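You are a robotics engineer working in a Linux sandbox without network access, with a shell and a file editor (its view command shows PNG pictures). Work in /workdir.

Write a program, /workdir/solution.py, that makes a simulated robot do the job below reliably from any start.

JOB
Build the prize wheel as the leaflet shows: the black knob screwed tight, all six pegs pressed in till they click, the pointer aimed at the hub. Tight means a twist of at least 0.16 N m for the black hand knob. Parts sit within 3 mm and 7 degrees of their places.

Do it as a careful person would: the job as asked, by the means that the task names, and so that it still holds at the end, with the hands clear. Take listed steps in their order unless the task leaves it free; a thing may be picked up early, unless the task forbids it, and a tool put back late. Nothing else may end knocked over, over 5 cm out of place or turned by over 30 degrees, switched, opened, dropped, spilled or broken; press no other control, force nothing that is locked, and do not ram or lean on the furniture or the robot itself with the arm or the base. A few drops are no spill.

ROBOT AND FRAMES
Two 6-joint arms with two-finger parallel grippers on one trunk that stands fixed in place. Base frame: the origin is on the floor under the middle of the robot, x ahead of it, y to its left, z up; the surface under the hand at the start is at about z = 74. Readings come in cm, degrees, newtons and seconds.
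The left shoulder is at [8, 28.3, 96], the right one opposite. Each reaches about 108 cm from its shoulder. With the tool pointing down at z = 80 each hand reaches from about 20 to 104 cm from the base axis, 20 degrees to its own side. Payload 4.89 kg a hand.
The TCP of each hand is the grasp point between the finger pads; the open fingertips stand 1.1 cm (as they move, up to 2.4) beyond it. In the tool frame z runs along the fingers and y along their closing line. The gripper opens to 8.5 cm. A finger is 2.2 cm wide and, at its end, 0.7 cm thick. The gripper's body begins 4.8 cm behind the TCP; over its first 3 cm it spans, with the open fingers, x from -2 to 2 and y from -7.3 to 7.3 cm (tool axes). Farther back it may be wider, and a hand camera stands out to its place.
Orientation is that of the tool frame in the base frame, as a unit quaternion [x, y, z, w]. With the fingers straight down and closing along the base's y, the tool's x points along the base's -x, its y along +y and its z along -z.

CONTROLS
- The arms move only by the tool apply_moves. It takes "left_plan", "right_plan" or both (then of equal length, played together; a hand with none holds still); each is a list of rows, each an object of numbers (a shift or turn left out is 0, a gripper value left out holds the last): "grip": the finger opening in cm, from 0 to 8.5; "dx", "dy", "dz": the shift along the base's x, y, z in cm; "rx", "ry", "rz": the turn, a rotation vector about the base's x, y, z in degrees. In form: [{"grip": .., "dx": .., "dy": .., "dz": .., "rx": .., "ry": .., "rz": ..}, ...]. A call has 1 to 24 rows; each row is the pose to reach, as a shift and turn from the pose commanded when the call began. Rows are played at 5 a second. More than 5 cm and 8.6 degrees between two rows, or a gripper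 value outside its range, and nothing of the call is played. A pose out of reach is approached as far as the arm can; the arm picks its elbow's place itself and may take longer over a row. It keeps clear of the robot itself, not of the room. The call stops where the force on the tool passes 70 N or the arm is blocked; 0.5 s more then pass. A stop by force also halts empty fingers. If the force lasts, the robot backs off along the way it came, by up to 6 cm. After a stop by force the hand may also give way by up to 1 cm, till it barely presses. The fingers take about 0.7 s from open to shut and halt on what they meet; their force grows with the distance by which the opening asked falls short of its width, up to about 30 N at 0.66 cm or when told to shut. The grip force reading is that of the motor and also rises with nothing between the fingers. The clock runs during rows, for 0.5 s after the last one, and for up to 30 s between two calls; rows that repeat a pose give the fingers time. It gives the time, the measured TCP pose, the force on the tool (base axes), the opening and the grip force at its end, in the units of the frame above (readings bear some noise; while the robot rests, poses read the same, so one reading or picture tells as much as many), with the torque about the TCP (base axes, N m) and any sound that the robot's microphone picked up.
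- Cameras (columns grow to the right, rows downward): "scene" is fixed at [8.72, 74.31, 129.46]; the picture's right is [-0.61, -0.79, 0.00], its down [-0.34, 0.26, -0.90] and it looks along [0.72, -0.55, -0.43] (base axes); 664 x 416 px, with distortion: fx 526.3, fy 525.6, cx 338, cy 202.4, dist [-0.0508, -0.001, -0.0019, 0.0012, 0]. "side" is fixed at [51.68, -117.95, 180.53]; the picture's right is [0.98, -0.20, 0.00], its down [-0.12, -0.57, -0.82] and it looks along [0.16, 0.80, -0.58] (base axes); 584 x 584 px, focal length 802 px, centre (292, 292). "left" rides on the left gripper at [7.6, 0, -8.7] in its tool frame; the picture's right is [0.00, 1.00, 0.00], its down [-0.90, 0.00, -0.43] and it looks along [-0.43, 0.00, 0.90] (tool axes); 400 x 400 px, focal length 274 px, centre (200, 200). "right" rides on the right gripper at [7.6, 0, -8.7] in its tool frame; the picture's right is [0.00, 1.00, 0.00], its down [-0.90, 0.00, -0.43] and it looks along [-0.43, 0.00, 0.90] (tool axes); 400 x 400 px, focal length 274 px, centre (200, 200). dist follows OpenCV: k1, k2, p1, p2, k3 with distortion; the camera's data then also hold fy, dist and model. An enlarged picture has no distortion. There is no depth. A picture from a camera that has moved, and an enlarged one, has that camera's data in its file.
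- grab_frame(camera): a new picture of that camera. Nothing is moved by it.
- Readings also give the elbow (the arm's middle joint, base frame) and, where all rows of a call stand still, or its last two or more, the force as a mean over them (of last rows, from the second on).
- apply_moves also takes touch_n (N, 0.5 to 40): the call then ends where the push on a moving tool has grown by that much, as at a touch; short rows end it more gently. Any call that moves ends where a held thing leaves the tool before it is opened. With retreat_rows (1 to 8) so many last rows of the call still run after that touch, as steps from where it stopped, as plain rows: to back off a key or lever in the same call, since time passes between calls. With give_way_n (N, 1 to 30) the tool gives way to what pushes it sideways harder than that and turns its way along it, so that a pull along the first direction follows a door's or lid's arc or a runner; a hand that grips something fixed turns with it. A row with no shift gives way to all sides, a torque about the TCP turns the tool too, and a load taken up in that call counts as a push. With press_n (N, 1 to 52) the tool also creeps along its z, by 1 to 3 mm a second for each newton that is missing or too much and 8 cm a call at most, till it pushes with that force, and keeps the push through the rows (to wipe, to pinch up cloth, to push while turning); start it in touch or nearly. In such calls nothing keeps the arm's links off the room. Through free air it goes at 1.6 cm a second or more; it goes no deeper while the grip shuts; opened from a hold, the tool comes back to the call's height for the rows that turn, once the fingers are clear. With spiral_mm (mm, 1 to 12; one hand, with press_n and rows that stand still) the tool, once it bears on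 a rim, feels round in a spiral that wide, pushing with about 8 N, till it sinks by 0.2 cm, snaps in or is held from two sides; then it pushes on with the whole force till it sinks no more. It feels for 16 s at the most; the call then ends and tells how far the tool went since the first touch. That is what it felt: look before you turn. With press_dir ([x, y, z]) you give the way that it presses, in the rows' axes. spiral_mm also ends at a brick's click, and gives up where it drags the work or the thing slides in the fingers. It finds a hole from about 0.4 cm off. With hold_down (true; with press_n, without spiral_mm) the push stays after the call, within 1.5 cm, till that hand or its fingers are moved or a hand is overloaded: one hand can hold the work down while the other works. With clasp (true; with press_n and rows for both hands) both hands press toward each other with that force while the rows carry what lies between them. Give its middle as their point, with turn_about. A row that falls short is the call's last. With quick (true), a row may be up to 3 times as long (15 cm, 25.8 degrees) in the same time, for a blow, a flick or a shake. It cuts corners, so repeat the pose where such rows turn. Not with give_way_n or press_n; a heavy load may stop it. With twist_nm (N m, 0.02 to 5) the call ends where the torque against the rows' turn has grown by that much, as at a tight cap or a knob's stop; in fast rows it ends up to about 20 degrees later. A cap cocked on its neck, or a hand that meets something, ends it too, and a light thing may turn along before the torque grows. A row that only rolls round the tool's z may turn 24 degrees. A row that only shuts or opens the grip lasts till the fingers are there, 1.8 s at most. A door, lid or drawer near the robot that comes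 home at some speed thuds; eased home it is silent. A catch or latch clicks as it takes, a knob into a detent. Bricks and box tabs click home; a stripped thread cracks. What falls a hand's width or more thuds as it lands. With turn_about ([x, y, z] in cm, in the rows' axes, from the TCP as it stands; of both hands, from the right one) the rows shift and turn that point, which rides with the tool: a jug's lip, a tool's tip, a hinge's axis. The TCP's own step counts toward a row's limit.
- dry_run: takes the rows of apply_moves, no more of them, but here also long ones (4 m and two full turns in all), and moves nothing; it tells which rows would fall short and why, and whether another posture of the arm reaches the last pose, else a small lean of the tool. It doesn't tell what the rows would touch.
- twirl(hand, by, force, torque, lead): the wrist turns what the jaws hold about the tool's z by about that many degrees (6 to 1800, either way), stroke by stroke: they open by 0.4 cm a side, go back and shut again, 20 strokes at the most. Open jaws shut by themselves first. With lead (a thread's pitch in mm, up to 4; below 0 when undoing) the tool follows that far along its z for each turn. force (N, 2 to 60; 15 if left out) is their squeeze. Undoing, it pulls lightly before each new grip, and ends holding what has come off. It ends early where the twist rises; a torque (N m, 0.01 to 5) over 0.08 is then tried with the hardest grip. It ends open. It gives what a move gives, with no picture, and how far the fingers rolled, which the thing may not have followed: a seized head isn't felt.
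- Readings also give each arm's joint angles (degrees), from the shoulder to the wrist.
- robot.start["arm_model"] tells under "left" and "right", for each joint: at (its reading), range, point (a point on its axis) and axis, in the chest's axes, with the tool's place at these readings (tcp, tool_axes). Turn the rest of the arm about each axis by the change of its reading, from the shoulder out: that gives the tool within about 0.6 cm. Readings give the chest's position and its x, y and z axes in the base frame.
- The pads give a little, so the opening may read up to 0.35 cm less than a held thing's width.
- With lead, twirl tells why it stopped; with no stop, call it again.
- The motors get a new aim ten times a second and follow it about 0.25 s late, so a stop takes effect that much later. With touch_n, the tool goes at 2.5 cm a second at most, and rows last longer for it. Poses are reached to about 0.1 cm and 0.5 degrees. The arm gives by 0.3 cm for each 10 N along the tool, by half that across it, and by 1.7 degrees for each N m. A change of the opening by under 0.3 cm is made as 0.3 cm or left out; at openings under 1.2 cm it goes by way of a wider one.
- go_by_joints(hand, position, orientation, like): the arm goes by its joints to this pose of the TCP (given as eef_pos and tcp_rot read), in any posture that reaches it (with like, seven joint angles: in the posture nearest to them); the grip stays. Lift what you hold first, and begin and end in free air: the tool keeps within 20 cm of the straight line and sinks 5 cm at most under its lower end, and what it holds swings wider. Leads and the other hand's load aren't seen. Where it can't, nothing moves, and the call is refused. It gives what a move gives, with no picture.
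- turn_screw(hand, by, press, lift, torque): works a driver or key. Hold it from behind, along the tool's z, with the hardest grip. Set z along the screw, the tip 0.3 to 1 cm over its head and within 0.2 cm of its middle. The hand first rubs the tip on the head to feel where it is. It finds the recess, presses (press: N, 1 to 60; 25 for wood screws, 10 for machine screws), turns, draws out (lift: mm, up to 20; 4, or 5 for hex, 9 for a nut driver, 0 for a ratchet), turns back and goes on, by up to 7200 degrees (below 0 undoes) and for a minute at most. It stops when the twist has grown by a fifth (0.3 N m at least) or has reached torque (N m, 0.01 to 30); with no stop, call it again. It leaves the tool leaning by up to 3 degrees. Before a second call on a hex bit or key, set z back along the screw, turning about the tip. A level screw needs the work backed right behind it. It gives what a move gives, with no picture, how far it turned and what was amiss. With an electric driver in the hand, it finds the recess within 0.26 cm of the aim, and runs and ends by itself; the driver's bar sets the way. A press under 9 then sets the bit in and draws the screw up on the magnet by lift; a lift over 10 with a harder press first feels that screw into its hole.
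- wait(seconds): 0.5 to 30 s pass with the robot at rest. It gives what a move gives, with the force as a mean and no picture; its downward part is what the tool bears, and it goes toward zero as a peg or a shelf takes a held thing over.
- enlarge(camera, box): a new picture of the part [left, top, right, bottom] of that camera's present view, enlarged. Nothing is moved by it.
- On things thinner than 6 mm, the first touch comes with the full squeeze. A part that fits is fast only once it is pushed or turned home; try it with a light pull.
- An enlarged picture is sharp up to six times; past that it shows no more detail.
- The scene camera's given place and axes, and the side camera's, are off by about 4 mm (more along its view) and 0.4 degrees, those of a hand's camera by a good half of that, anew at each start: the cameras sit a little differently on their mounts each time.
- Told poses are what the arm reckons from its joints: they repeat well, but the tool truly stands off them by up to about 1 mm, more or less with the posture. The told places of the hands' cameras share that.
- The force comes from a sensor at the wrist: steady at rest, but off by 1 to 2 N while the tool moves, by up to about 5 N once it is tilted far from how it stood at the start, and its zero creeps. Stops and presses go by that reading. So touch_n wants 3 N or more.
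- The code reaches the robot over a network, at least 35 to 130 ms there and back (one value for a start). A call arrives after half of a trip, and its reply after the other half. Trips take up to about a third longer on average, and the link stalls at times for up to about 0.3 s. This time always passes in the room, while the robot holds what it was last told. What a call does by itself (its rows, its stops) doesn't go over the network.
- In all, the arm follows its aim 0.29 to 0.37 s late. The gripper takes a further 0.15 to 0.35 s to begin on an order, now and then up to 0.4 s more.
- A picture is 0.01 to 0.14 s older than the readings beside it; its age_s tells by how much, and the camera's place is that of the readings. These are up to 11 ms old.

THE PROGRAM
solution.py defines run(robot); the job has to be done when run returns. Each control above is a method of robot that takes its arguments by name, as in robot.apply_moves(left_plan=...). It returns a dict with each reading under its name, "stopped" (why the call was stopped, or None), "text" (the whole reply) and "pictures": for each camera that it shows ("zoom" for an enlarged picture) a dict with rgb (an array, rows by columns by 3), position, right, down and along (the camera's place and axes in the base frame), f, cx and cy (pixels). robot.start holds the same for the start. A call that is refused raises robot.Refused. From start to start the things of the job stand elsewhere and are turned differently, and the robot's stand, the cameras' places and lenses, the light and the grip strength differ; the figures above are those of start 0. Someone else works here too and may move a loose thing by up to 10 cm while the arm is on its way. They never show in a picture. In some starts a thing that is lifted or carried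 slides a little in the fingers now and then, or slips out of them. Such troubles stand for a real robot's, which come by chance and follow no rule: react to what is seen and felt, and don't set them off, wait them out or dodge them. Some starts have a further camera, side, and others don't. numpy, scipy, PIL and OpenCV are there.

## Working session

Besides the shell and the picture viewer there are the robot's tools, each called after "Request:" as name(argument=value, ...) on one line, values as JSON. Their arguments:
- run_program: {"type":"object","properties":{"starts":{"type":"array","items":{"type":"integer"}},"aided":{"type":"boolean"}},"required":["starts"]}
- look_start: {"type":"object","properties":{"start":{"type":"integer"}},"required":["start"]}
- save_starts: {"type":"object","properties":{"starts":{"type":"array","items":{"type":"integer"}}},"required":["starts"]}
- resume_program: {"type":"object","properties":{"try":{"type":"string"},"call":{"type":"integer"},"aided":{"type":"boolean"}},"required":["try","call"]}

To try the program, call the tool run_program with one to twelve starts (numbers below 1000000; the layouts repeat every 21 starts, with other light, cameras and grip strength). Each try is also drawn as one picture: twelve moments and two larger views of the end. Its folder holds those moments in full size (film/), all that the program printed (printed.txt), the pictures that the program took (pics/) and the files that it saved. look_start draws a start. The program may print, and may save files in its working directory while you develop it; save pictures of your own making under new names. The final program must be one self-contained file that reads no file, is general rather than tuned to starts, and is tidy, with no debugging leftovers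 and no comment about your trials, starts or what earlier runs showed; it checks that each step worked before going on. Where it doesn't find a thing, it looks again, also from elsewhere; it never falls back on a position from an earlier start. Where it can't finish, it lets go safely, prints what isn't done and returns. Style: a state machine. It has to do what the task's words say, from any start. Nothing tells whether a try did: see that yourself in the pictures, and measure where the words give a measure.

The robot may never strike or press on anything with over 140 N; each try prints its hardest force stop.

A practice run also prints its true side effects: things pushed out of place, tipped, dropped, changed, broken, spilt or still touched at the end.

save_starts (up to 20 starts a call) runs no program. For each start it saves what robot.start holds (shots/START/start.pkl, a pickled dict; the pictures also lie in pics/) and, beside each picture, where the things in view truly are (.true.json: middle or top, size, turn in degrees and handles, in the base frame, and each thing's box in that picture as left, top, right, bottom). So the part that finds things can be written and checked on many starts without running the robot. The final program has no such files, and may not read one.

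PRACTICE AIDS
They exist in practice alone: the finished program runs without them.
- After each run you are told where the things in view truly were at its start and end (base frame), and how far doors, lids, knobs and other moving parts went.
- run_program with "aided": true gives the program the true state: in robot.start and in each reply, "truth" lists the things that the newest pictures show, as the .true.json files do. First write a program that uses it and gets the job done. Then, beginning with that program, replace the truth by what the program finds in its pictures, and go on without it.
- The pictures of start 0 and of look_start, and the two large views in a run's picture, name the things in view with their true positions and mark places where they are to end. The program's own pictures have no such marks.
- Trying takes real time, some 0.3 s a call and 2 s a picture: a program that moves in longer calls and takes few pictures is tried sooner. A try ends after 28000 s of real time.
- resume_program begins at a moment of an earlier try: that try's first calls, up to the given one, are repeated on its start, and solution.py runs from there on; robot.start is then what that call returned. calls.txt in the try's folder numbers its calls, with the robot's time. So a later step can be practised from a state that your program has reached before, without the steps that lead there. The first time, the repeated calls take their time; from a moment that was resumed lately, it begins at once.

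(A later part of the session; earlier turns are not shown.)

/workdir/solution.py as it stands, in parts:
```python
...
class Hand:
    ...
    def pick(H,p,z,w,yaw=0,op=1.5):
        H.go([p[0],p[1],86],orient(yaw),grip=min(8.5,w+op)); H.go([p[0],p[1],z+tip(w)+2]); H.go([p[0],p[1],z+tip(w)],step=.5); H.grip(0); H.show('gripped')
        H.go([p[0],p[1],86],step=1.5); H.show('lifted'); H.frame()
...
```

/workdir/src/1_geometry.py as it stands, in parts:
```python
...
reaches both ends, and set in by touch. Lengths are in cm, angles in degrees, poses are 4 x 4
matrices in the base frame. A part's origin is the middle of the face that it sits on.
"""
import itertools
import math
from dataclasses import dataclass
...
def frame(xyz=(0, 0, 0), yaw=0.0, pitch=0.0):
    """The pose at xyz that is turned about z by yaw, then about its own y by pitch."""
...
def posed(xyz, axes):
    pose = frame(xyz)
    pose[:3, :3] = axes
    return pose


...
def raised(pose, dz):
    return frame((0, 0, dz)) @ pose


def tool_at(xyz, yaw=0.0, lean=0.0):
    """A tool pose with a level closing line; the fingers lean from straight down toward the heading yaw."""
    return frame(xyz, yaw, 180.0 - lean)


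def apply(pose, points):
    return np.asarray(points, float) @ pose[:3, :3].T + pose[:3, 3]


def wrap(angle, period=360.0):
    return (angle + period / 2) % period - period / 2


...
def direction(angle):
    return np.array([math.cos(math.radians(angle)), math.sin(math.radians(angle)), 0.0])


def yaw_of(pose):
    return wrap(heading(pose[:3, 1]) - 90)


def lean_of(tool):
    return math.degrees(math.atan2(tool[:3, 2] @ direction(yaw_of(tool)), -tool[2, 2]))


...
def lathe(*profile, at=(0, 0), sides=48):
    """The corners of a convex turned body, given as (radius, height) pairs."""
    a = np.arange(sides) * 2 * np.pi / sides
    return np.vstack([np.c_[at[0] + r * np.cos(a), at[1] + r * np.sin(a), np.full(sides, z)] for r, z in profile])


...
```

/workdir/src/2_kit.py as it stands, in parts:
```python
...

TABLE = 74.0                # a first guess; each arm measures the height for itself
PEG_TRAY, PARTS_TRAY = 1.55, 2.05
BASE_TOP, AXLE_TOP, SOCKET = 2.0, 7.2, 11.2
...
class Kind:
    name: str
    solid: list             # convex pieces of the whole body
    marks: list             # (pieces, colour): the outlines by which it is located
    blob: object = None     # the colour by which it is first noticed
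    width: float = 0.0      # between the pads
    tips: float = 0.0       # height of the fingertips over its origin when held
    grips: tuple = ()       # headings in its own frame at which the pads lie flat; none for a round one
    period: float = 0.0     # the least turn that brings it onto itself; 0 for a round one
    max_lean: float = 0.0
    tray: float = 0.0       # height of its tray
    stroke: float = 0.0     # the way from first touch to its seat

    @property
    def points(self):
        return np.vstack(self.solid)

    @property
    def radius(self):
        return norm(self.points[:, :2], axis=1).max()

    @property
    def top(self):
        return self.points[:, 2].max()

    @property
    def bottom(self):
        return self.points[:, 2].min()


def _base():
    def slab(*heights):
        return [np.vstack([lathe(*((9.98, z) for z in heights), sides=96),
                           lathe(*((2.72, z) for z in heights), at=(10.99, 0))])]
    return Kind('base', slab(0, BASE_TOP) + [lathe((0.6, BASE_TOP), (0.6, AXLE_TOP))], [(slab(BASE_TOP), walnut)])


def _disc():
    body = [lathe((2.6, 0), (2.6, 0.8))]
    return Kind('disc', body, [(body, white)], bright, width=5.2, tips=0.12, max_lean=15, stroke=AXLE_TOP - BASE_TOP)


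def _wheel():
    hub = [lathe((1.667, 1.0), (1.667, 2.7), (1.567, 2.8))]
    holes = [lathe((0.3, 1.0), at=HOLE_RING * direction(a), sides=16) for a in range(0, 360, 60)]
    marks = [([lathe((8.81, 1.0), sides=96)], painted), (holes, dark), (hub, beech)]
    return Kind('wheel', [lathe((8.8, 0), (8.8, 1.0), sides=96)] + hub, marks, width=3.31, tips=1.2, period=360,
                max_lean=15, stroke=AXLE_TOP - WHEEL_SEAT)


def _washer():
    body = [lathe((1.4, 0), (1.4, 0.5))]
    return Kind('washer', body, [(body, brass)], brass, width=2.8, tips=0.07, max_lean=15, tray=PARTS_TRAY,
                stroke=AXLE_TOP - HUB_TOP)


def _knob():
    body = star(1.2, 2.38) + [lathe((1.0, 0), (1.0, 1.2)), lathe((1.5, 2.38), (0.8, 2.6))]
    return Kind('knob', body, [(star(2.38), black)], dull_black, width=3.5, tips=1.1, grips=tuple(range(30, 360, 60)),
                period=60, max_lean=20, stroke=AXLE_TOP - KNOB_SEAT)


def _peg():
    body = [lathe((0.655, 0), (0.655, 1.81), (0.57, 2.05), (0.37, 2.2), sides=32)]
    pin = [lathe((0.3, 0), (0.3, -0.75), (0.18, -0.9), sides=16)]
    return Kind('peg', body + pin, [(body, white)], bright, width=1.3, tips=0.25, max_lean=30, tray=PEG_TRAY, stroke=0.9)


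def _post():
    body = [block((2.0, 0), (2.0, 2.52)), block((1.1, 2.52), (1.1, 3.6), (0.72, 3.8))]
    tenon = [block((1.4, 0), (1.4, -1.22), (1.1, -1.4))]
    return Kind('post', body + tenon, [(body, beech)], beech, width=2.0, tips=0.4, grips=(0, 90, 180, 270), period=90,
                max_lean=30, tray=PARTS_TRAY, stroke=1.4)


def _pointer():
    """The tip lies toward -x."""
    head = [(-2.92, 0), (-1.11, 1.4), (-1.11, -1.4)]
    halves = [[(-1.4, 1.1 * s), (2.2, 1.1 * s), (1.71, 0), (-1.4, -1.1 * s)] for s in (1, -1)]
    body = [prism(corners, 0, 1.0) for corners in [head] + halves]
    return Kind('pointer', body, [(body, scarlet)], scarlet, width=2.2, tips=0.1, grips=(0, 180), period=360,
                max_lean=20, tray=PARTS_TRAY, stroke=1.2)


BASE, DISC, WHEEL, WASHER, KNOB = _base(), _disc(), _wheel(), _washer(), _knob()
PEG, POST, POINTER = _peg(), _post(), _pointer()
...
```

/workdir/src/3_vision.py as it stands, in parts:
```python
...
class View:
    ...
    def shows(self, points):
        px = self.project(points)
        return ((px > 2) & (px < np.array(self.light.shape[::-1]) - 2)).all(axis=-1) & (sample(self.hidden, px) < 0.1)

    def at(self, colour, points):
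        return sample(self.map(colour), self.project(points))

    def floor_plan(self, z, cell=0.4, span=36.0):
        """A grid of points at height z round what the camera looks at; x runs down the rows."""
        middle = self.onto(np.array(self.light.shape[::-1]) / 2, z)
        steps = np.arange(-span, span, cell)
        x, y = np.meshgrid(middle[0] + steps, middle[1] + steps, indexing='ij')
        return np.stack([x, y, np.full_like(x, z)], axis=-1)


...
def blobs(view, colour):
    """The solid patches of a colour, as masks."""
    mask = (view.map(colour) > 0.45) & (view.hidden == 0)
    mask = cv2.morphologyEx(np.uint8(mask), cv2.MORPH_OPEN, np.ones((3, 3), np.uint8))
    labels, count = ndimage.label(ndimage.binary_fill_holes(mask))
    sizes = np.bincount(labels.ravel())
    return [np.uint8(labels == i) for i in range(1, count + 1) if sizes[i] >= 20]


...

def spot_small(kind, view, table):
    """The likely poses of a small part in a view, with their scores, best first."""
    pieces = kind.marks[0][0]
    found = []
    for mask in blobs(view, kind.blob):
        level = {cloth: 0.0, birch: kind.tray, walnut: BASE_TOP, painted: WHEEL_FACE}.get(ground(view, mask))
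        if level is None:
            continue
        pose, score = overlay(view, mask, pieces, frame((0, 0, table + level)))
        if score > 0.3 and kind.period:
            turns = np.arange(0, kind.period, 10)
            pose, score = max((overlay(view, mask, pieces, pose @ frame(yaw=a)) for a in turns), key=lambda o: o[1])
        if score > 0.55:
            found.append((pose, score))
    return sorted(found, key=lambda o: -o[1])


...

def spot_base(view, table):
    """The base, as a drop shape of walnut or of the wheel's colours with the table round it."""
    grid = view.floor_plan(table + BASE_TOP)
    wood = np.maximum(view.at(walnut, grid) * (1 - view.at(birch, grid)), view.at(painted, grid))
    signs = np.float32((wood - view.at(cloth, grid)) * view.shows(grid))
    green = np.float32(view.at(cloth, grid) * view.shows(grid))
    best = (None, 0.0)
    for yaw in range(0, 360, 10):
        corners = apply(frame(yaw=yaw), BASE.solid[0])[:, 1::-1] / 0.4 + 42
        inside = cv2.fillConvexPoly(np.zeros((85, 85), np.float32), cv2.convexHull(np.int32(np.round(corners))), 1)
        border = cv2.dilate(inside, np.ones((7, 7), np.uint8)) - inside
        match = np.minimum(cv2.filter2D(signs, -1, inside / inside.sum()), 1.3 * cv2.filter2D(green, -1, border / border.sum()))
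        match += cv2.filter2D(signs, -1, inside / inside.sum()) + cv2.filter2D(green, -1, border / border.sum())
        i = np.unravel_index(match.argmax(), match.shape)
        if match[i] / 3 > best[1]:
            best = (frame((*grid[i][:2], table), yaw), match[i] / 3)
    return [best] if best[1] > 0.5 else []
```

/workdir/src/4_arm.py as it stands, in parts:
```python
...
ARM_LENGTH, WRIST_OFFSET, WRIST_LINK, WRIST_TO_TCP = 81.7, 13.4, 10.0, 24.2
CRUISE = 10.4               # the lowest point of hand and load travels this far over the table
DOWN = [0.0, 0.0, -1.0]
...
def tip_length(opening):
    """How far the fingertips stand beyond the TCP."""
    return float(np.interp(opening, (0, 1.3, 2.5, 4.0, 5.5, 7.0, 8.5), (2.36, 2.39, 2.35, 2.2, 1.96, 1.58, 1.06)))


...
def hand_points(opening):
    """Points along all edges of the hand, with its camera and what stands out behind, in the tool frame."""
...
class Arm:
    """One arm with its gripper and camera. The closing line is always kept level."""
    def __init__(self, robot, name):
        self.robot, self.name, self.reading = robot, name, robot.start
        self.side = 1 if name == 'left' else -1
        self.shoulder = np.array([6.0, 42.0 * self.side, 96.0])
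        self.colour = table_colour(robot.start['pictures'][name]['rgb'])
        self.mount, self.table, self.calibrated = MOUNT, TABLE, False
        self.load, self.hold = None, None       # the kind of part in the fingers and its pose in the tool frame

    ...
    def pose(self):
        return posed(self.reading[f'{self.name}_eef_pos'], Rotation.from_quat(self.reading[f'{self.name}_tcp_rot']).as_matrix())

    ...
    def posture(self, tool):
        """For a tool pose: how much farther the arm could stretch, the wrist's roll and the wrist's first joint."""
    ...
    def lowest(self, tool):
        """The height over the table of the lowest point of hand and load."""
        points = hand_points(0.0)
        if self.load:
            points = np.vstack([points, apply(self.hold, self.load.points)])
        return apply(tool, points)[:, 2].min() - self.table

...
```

```bash
cd /workdir; python3 - <<'E'
import re
def sub(f,a,b,n=1):
    s=open(f).read(); assert s.count(a)>=1,(f,a); open(f,'w').write(s.replace(a,b) if n==0 else s.replace(a,b,n))
g='src/1_geometry.py'
sub(g,'''matrices in the base frame. A part's origin is the middle of the face that it sits on.''','''matrices in the base frame, but with heights counted from the table. A part's origin is the
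middle of the face that it sits on.''')
sub(g,'import itertools\n','import enum\nimport functools\nimport itertools\n')
k='src/2_kit.py'
sub(k,'''TABLE = 74.0                # a first guess; each arm measures the height for itself
''','')
sub(k,'''    tips: float = 0.0       # height of the fingertips over its origin when held
''','''    waist: tuple = (0, 0, 0)    # the point that the pads close on
    tips: float = 0.0       # height of the fingertips over its origin when held
''')
sub(k,'''    def slab(*heights):
        return [np.vstack([lathe(*((9.98, z) for z in heights), sides=96),
                           lathe(*((2.72, z) for z in heights), at=(10.99, 0))])]
    return Kind('base', slab(0, BASE_TOP) + [lathe((0.6, BASE_TOP), (0.6, AXLE_TOP))], [(slab(BASE_TOP), walnut)])
''','''    rounds = ((9.98, 0.0), (6.33, 5.5), (2.72, 10.99))
    slab = [lathe((r, 0), (r, BASE_TOP), at=(x, 0)) for r, x in rounds]
    face = np.vstack([lathe((r, BASE_TOP), at=(x, 0), sides=96) for r, x in rounds])
    return Kind('base', slab + [lathe((0.6, BASE_TOP), (0.6, AXLE_TOP))], [([face], walnut)])
''')
sub(k,'width=5.2, tips=0.12,','width=5.2, waist=(0, 0, 0.5), tips=0.12,')
sub(k,'width=3.31, tips=1.2,','width=3.31, waist=(0, 0, 2.0), tips=1.2,')
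sub(k,'width=2.8, tips=0.07, max_lean=15','width=2.8, waist=(0, 0, 0.35), tips=0.07, max_lean=10')
sub(k,'width=3.5, tips=1.1,','width=3.5, waist=(0, 0, 1.8), tips=1.0,')
sub(k,'width=1.3, tips=0.25,','width=1.3, waist=(0, 0, 1.15), tips=0.4,')
sub(k,'width=2.0, tips=0.4,','width=2.0, waist=(0, 0, 1.9), tips=1.2,')
sub(k,'width=2.2, tips=0.1,','width=2.2, waist=(0.45, 0, 0.55), tips=0.1,')
a='src/4_arm.py'
sub(a,'''CRUISE = 10.4 ''','''TABLE = 74.0                # a first guess; each arm measures the table's height for itself
CRUISE = 10.4 ''')
sub(a,'''self.side, 96.0])''','''self.side, 96.0 - TABLE])''')
sub(a,'''        return posed(self.reading[f'{self.name}_eef_pos'], Rotation.from_quat(self.reading[f'{self.name}_tcp_rot']).as_matrix())''',
'''        axes = Rotation.from_quat(self.reading[f'{self.name}_tcp_rot']).as_matrix()
        return raised(posed(self.reading[f'{self.name}_eef_pos'], axes), -self.table)''')
sub(a,'''[:, 2].min() - self.table''','''[:, 2].min()''')
sub(a,'''The height over the table of the lowest''','''The height of the lowest''')
v='src/3_vision.py'
s=open(v).read()
i=s.index('def spot_base')
s=s[:i]+'''def spot_axle(view):
    """The bare base's axle, as the middle of a round of walnut with the table about it."""
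    grid = view.floor_plan(BASE_TOP)
    wood, green = (np.float32(view.at(colour, grid) * view.shows(grid)) for colour in (walnut, cloth))
    steps = np.arange(-30, 31) * 0.4
    radii = np.hypot(steps[:, None], steps[None, :])
    inside, border = (np.float32(mask) / mask.sum() for mask in (radii < 9.8, (radii > 10.2) & (radii < 12)))
    match = cv2.filter2D(wood - green, -1, inside) * np.sqrt(np.maximum(cv2.filter2D(green, -1, border), 0))
    best = np.unravel_index(match.argmax(), match.shape)
    return [(frame((*grid[best][:2], 0)), match[best])] if match[best] > 0.35 else []


def turn_to_nose(view, axle):
    """The base's pose about an axle, turned to where the most walnut stands out."""
    nose = np.array([(x, y, BASE_TOP) for x in np.arange(10.3, 13.4, 0.3) for y in np.linspace(-1, 1, 9) * (14.2 - x) * 0.85])
    poses = [frame((*axle[:2, 3], 0), yaw) for yaw in range(0, 360, 4)]
    points = np.array([apply(pose, nose) for pose in poses])
    wood = view.at(walnut, points) * (1 - view.at(birch, points)) - view.at(cloth, points)
    return poses[(wood * view.shows(points)).mean(axis=1).argmax()]


'''
s=s.replace('''    mask = cv2.morphologyEx(np.uint8(mask), cv2.MORPH_OPEN, np.ones((3, 3), np.uint8))
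    labels, count = ndimage.label(ndimage.binary_fill_holes(mask))
''','''    labels, count = ndimage.label(ndimage.binary_opening(ndimage.binary_fill_holes(mask), np.ones((3, 3))))
''')
s=s.replace('def spot_small(kind, view, table):','def spot_small(kind, view):').replace('frame((0, 0, table + level))','frame((0, 0, level))')
open(v,'w').write(s)
E
cat > src/5_plan.py <<'E'
# ---------------------------------------------------------------------------- choosing a hand and a grasp

JAW_GAP = 1.2               # the jaws are this much wider than a part that they are about to take
LET_GO = 0.6                # and this much wider than one that they release
PAD = np.array([(x, 0, -z) for x in np.linspace(-1.1, 1.1, 45) for z in np.arange(0, 3.8, 0.05) if abs(x) < 0.86 + 0.625 * z])


@dataclass
class Plan:
    cost: float = math.inf
    arm: Arm = None
    yaw: float = 0.0
    lean: float = 0.0


def pillars(things):
    """Rows of (x, y, radius, top): upright cylinders round the pieces of (kind, pose) pairs."""
    rows = [(0, 0, 0, 0)]
    for kind, pose in things:
        for piece in kind.solid:
            points = apply(pose, piece)
            middle = (points.min(axis=0) + points.max(axis=0))[:2] / 2
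            rows.append((*middle, norm(points[:, :2] - middle, axis=1).max(), points[:, 2].max()))
    return np.array(rows)


def grasp(kind, pose, yaw, lean):
    """The tool pose that has the pads well over a part and the fingertips clear of what it lies on."""
    pad = apply(tool_at((0, 0, 0), yaw, lean), PAD + (0, 0, tip_length(kind.width)))
    waist = apply(pose, kind.waist)
    height = pose[2, 3] + kind.tips - pad[:, 2].min()
    off_level = np.abs(pad[:, 2] + height - waist[2])
    level = pad[off_level < off_level.min() + 0.08]
    return tool_at((*(waist[:2] - level[:, :2].mean(axis=0)), height), yaw, lean)


def strain(arm, tool, opening, rise, obstacles):
    """How awkward a pose is, with a straight way of rise above it; infinite if it can't be taken."""
    spare, roll, _ = arm.posture(raised(tool, rise))
    if spare < 0.6 or abs(roll) > 155:
        return math.inf
    points = apply(tool, hand_points(opening))
    near = obstacles[(obstacles[:, 3] > points[:, 2].min()) & (norm(obstacles[:, :2] - tool[:2, 3], axis=1) < obstacles[:, 2] + 17)]
    aside = np.hypot(points[:, :1] - near[:, 0], points[:, 1:2] - near[:, 1]) - near[:, 2]
    gap = np.maximum(aside, points[:, 2:] - near[:, 3]).min(initial=9.0)
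    if gap < 0.15:
        return math.inf
    return abs(lean_of(tool)) / 10 + (roll / 70) ** 2 + 3 * max(1 - gap, 0) + 0.4 * max(3 - spare, 0)


def clear_of(obstacles, pose):
    """The obstacles other than the part at a pose and what it is threaded on."""
    return obstacles[norm(obstacles[:, :2] - pose[:2, 3], axis=1) > 1.2]


def best_turn(arm, kind, hold, goal, obstacles):
    """The cost of setting a held part at a goal, and the best of the turns that leave the part looking the same."""
    others = clear_of(obstacles, goal)
    return min((strain(arm, goal @ frame(yaw=turn) @ inv(hold), kind.width + LET_GO, kind.stroke + 1, others), turn)
               for turn in np.arange(0, 360, kind.period or 15))


def make_plan(arms, kind, pose, goal, obstacles):
    """The easiest way to take a part from its pose to a goal in one grasp."""
    yaws = [yaw_of(pose) + grip for grip in kind.grips] or range(0, 360, 15)
    leans = range(-kind.max_lean, kind.max_lean + 1, 5)
    others = clear_of(obstacles, pose)
    picks = []
    for yaw, lean in itertools.product(yaws, leans):
        tool = grasp(kind, pose, yaw, lean)
        picks += [(Plan(strain(arm, tool, kind.width + JAW_GAP, kind.top, others), arm, yaw, lean), tool) for arm in arms]
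    best, placing = Plan(), {}
    for plan, tool in sorted(picks, key=lambda pick: pick[0].cost):
        if plan.cost >= best.cost:
            break
        hold = inv(tool) @ pose
        key = plan.arm, plan.lean, round(wrap(plan.yaw - yaw_of(pose), kind.period)) if kind.period else 0
        if key not in placing:
            placing[key] = best_turn(plan.arm, kind, hold, goal, obstacles)[0]
        plan.cost += placing[key]
        best = min(best, plan, key=lambda p: p.cost)
    return best


E
cat > dev/t9.py <<'E'
import pickle, json, time, sys
exec(''.join(open('/workdir/src/'+f).read() for f in ('1_geometry.py','2_kit.py','3_vision.py','4_arm.py','5_plan.py')))
N={'base':BASE,'disc':DISC,'rainbow':WHEEL,'washer':WASHER,'knob':KNOB,'peg':PEG,'post':POST,'red pointer':POINTER}
def things(i):
    T={}
    for c in ['scene','left','right','side']:
        for t in json.load(open(f'/workdir/shots/{i}/pics/000_{c}.true.json'))['things']: T[(t['name'],tuple(t['centre']))]=t
    out=[]
    for t in T.values():
        for n,k in N.items():
            if n in t['name']:
                out.append((k,frame((*t['centre'][:2],k.tray),t['yaw'])@frame((-1.88 if k is BASE else .36 if k is POINTER else 0,0,0))))
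    return out
class R: pass
for i in range(20):
    r=R(); r.start=pickle.load(open(f'/workdir/shots/{i}/start.pkl','rb')); arms=[Arm(r,'left'),Arm(r,'right')]
    T=things(i); base=[p for k,p in T if k is BASE][0]
    holes=sorted([base@frame(7.4*direction(a)+(0,0,3.8)) for a in range(0,360,60)],key=lambda p:-norm(p[:2,3]-(6,42)))
    steps=[(DISC,raised(base,2)),(WHEEL,raised(base,2.8)),(WASHER,raised(base,5.6)),(KNOB,raised(base,6.2))]+[(PEG,h) for h in holes]+[(POST,base@frame((11.2,0,2))),(POINTER,base@frame((11.2,0,4.6)))]
    o=[]; t0=time.time()
    for k,goal in steps:
        ob=pillars(T)
        P=[(make_plan(arms,k,p,goal,ob),j) for j,(kk,p) in enumerate(T) if kk is k and p[2,3]==k.tray]
        pl,j=min(P,key=lambda x:x[0].cost)
        if pl.arm:
            hold=inv(grasp(k,T[j][1],pl.yaw,pl.lean))@T[j][1]; c,turn=best_turn(pl.arm,k,hold,goal,ob); y2=yaw_of(goal@frame(yaw=turn)@inv(hold))
        o.append('%s:%s'%(k.name[:3],'%s%d/%d>%d(%.1f)'%(pl.arm.name[0],pl.lean,wrap(pl.yaw),y2,pl.cost) if pl.arm else '--'))
        T[j]=(k,goal)
    print(i,'%.0fs'%(time.time()-t0),' '.join(o))
E
python3 dev/t9.py
```

```text
0 4s dis:l0/0>-13(0.0) whe:l0/60>-52(0.8) was:-- kno:l0/9>-18(0.1) peg:l0/-30>-3(0.6) peg:l0/-30>-3(0.5) peg:l0/-30>-3(0.0) peg:l0/-30>-18(0.0) peg:l0/-30>-3(0.0) peg:l0/-30>-3(0.0) pos:r10/0>72(2.7) poi:l15/0>-108(6.9)
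1 4s dis:l0/0>-12(0.0) whe:l0/0>2(0.0) was:r10/75>26(3.3) kno:l0/4>-3(0.2) peg:l0/-30>-18(0.0) peg:l0/-30>-3(0.0) peg:l0/-30>-18(0.0) peg:l0/-30>-3(0.0) peg:l0/-30>-18(0.0) peg:l5/-30>-3(1.1) pos:r0/0>87(1.3) poi:r0/3>-93(4.4)
2 6s dis:l0/0>-12(0.0) whe:l0/0>13(0.1) was:-- kno:l0/0>-25(0.1) peg:l5/-30>-11(1.8) peg:l5/-30>-11(1.4) peg:l0/-30>-11(0.0) peg:l0/-30>-11(0.0) peg:l0/-30>-11(0.0) peg:l0/-30>-11(0.0) pos:r5/0>4(1.8) poi:r0/-4>-176(8.1)
3 6s dis:l0/-15>-16(0.0) whe:l0/45>-58(0.8) was:r10/75>27(3.8) kno:l0/-18>-2(0.1) peg:l15/-30>-17(3.2) peg:l5/-30>-17(1.9) peg:r0/0>13(0.6) peg:l5/-45>-17(1.2) peg:r0/0>28(0.0) peg:r0/0>28(0.8) pos:r0/0>88(1.1) poi:r0/0>-92(3.8)
4 5s dis:l0/0>-13(0.0) whe:l0/45>-44(0.5) was:r10/60>35(2.9) kno:l0/-4>-10(0.1) peg:l0/-30>-10(0.4) peg:l0/-30>-10(0.0) peg:l0/-30>-10(0.0) peg:l0/-30>-10(0.0) peg:l0/-45>-10(0.0) peg:l0/-30>-10(0.9) pos:r0/0>80(0.8) poi:r0/0>-100(4.4)
5 6s dis:l0/0>-9(0.0) whe:l0/-30>8(0.4) was:r10/60>22(3.0) kno:l0/-10>-8(0.0) peg:l10/-30>-23(2.8) peg:l5/-30>-23(2.0) peg:r0/0>22(0.3) peg:l0/-30>-8(0.0) peg:r0/0>22(0.0) peg:r5/15>37(1.2) pos:r0/0>82(0.9) poi:r0/0>-98(4.1)
6 5s dis:l0/-15>-20(0.0) whe:l0/-15>14(0.2) was:r0/60>22(1.3) kno:l0/-19>-40(0.2) peg:l0/-30>-10(0.0) peg:r0/0>20(0.0) peg:l0/-30>-10(0.0) peg:r0/0>20(0.0) peg:l0/-45>-10(0.0) peg:r0/0>35(0.0) pos:r0/0>-70(1.6) poi:r0/0>-70(3.1)
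7 4s dis:l0/15>-22(0.0) whe:l0/-30>13(0.4) was:r0/60>23(0.8) kno:l0/-16>-6(0.1) peg:r0/0>9(0.2) peg:l0/-30>-21(0.4) peg:r0/0>9(0.0) peg:r0/0>24(0.7) peg:r0/0>24(0.0) peg:r0/15>24(0.0) pos:r0/0>84(1.0) poi:r0/0>-96(3.9)
8 5s dis:l0/-15>-10(0.0) whe:l0/75>-61(1.4) was:-- kno:l0/-17>9(0.0) peg:l5/-30>-5(1.5) peg:l0/-30>-5(0.4) peg:l0/-30>-5(0.0) peg:l0/-15>10(0.0) peg:l0/-30>-5(0.3) peg:l5/-30>-5(1.4) pos:l20/0>-80(5.6) poi:--
9 6s dis:l0/0>-10(0.2) whe:l0/-30>25(0.9) was:-- kno:l0/-52>-4(0.5) peg:l15/-30>-20(3.3) peg:l10/-30>-5(2.4) peg:l5/-30>-5(1.3) peg:l5/-45>-5(1.1) peg:r0/0>25(0.0) peg:l5/-30>-5(1.2) pos:r0/0>85(1.4) poi:r0/0>-95(4.4)
10 7s dis:l0/15>-18(0.0) whe:l0/30>-37(0.2) was:r10/60>29(2.8) kno:l0/6>-16(0.2) peg:l0/-30>-16(0.0) peg:l0/-30>-16(0.0) peg:l0/-30>-16(0.0) peg:l0/-30>-1(0.0) peg:r0/15>29(0.0) peg:l0/-30>-1(0.0) pos:l5/0>14(2.1) poi:l15/-2>14(5.1)
11 6s dis:l0/0>-7(0.0) whe:l0/45>-22(0.2) was:-- kno:l0/-45>-5(0.1) peg:l5/-30>-5(1.9) peg:l5/-30>-5(1.5) peg:l0/-30>-5(0.0) peg:l0/-15>-5(0.0) peg:l0/-30>-5(0.3) peg:l5/-30>-5(1.4) pos:l20/0>-95(6.1) poi:--
12 6s dis:l0/-15>-2(0.0) whe:l0/30>-10(0.0) was:-- kno:l0/-44>6(0.2) peg:l0/-30>-8(0.5) peg:l0/-30>-8(0.0) peg:l0/-30>-8(0.0) peg:l0/-30>6(0.0) peg:l0/-30>-8(0.0) peg:l0/-30>-8(0.0) pos:l5/0>-83(3.0) poi:l15/1>-83(6.2)
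13 6s dis:l0/0>-10(0.0) whe:l0/0>7(0.1) was:-- kno:l0/-14>-3(0.0) peg:l0/-30>-3(0.9) peg:l0/-30>-3(0.4) peg:l0/-30>-3(0.4) peg:l5/-30>-3(1.2) peg:l5/-30>-3(1.5) peg:l10/-30>-3(2.8) pos:r20/0>87(5.7) poi:--
14 6s dis:l0/0>-10(0.0) whe:l0/30>-47(0.3) was:r5/45>27(1.5) kno:l0/10>-24(0.2) peg:r5/15>35(1.4) peg:l5/-30>-24(1.6) peg:r0/0>20(0.0) peg:l0/-30>-9(0.0) peg:r0/0>20(0.0) peg:r0/15>21(0.8) pos:l20/0>6(5.0) poi:--
15 6s dis:l0/15>-22(0.0) whe:l0/90>-102(3.1) was:r0/60>25(1.3) kno:l0/-17>-4(0.0) peg:l0/-30>-19(0.5) peg:l0/-30>-19(0.0) peg:l0/-30>-19(0.0) peg:l5/-45>-4(1.1) peg:r0/0>26(0.0) peg:r0/15>26(0.0) pos:r0/0>86(1.0) poi:r0/4>-94(4.3)
16 6s dis:l0/0>-10(0.0) whe:l0/-45>50(1.3) was:-- kno:l0/2>-4(0.0) peg:l5/-30>-19(1.7) peg:l5/-30>-4(1.1) peg:l0/-30>-4(0.0) peg:l0/-30>-4(0.0) peg:l0/-30>-4(0.0) peg:l0/-30>-4(0.0) pos:l5/0>-94(3.3) poi:l15/0>-94(6.3)
17 6s dis:l0/0>-16(0.1) whe:l0/30>-20(0.3) was:-- kno:l0/-4>16(0.4) peg:l15/-30>-13(3.2) peg:l10/-30>-43(2.2) peg:l5/-30>1(1.7) peg:r5/0>32(1.5) peg:l10/-45>-13(2.7) peg:r10/15>32(2.4) pos:-- poi:--
18 7s dis:l0/0>-7(0.0) whe:l0/-60>48(1.7) was:-- kno:l0/-40>-35(0.2) peg:l0/-30>-5(0.5) peg:l0/-30>-20(0.0) peg:l0/-30>-5(0.0) peg:l0/-30>-20(0.0) peg:l0/-30>-5(0.0) peg:l0/-30>-5(0.0) pos:l10/0>-5(2.3) poi:l15/0>-5(4.9)
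19 8s dis:l0/-15>-16(0.0) whe:l0/-60>68(2.3) was:r10/60>27(2.8) kno:l0/-46>-2(0.2) peg:l0/-30>-17(0.9) peg:l0/-30>-17(0.0) peg:l0/-30>-17(0.0) peg:l0/-30>-2(0.0) peg:r0/0>28(0.0) peg:l0/-45>-17(0.0) pos:r0/0>88(1.0) poi:r0/4>-92(4.3)
```

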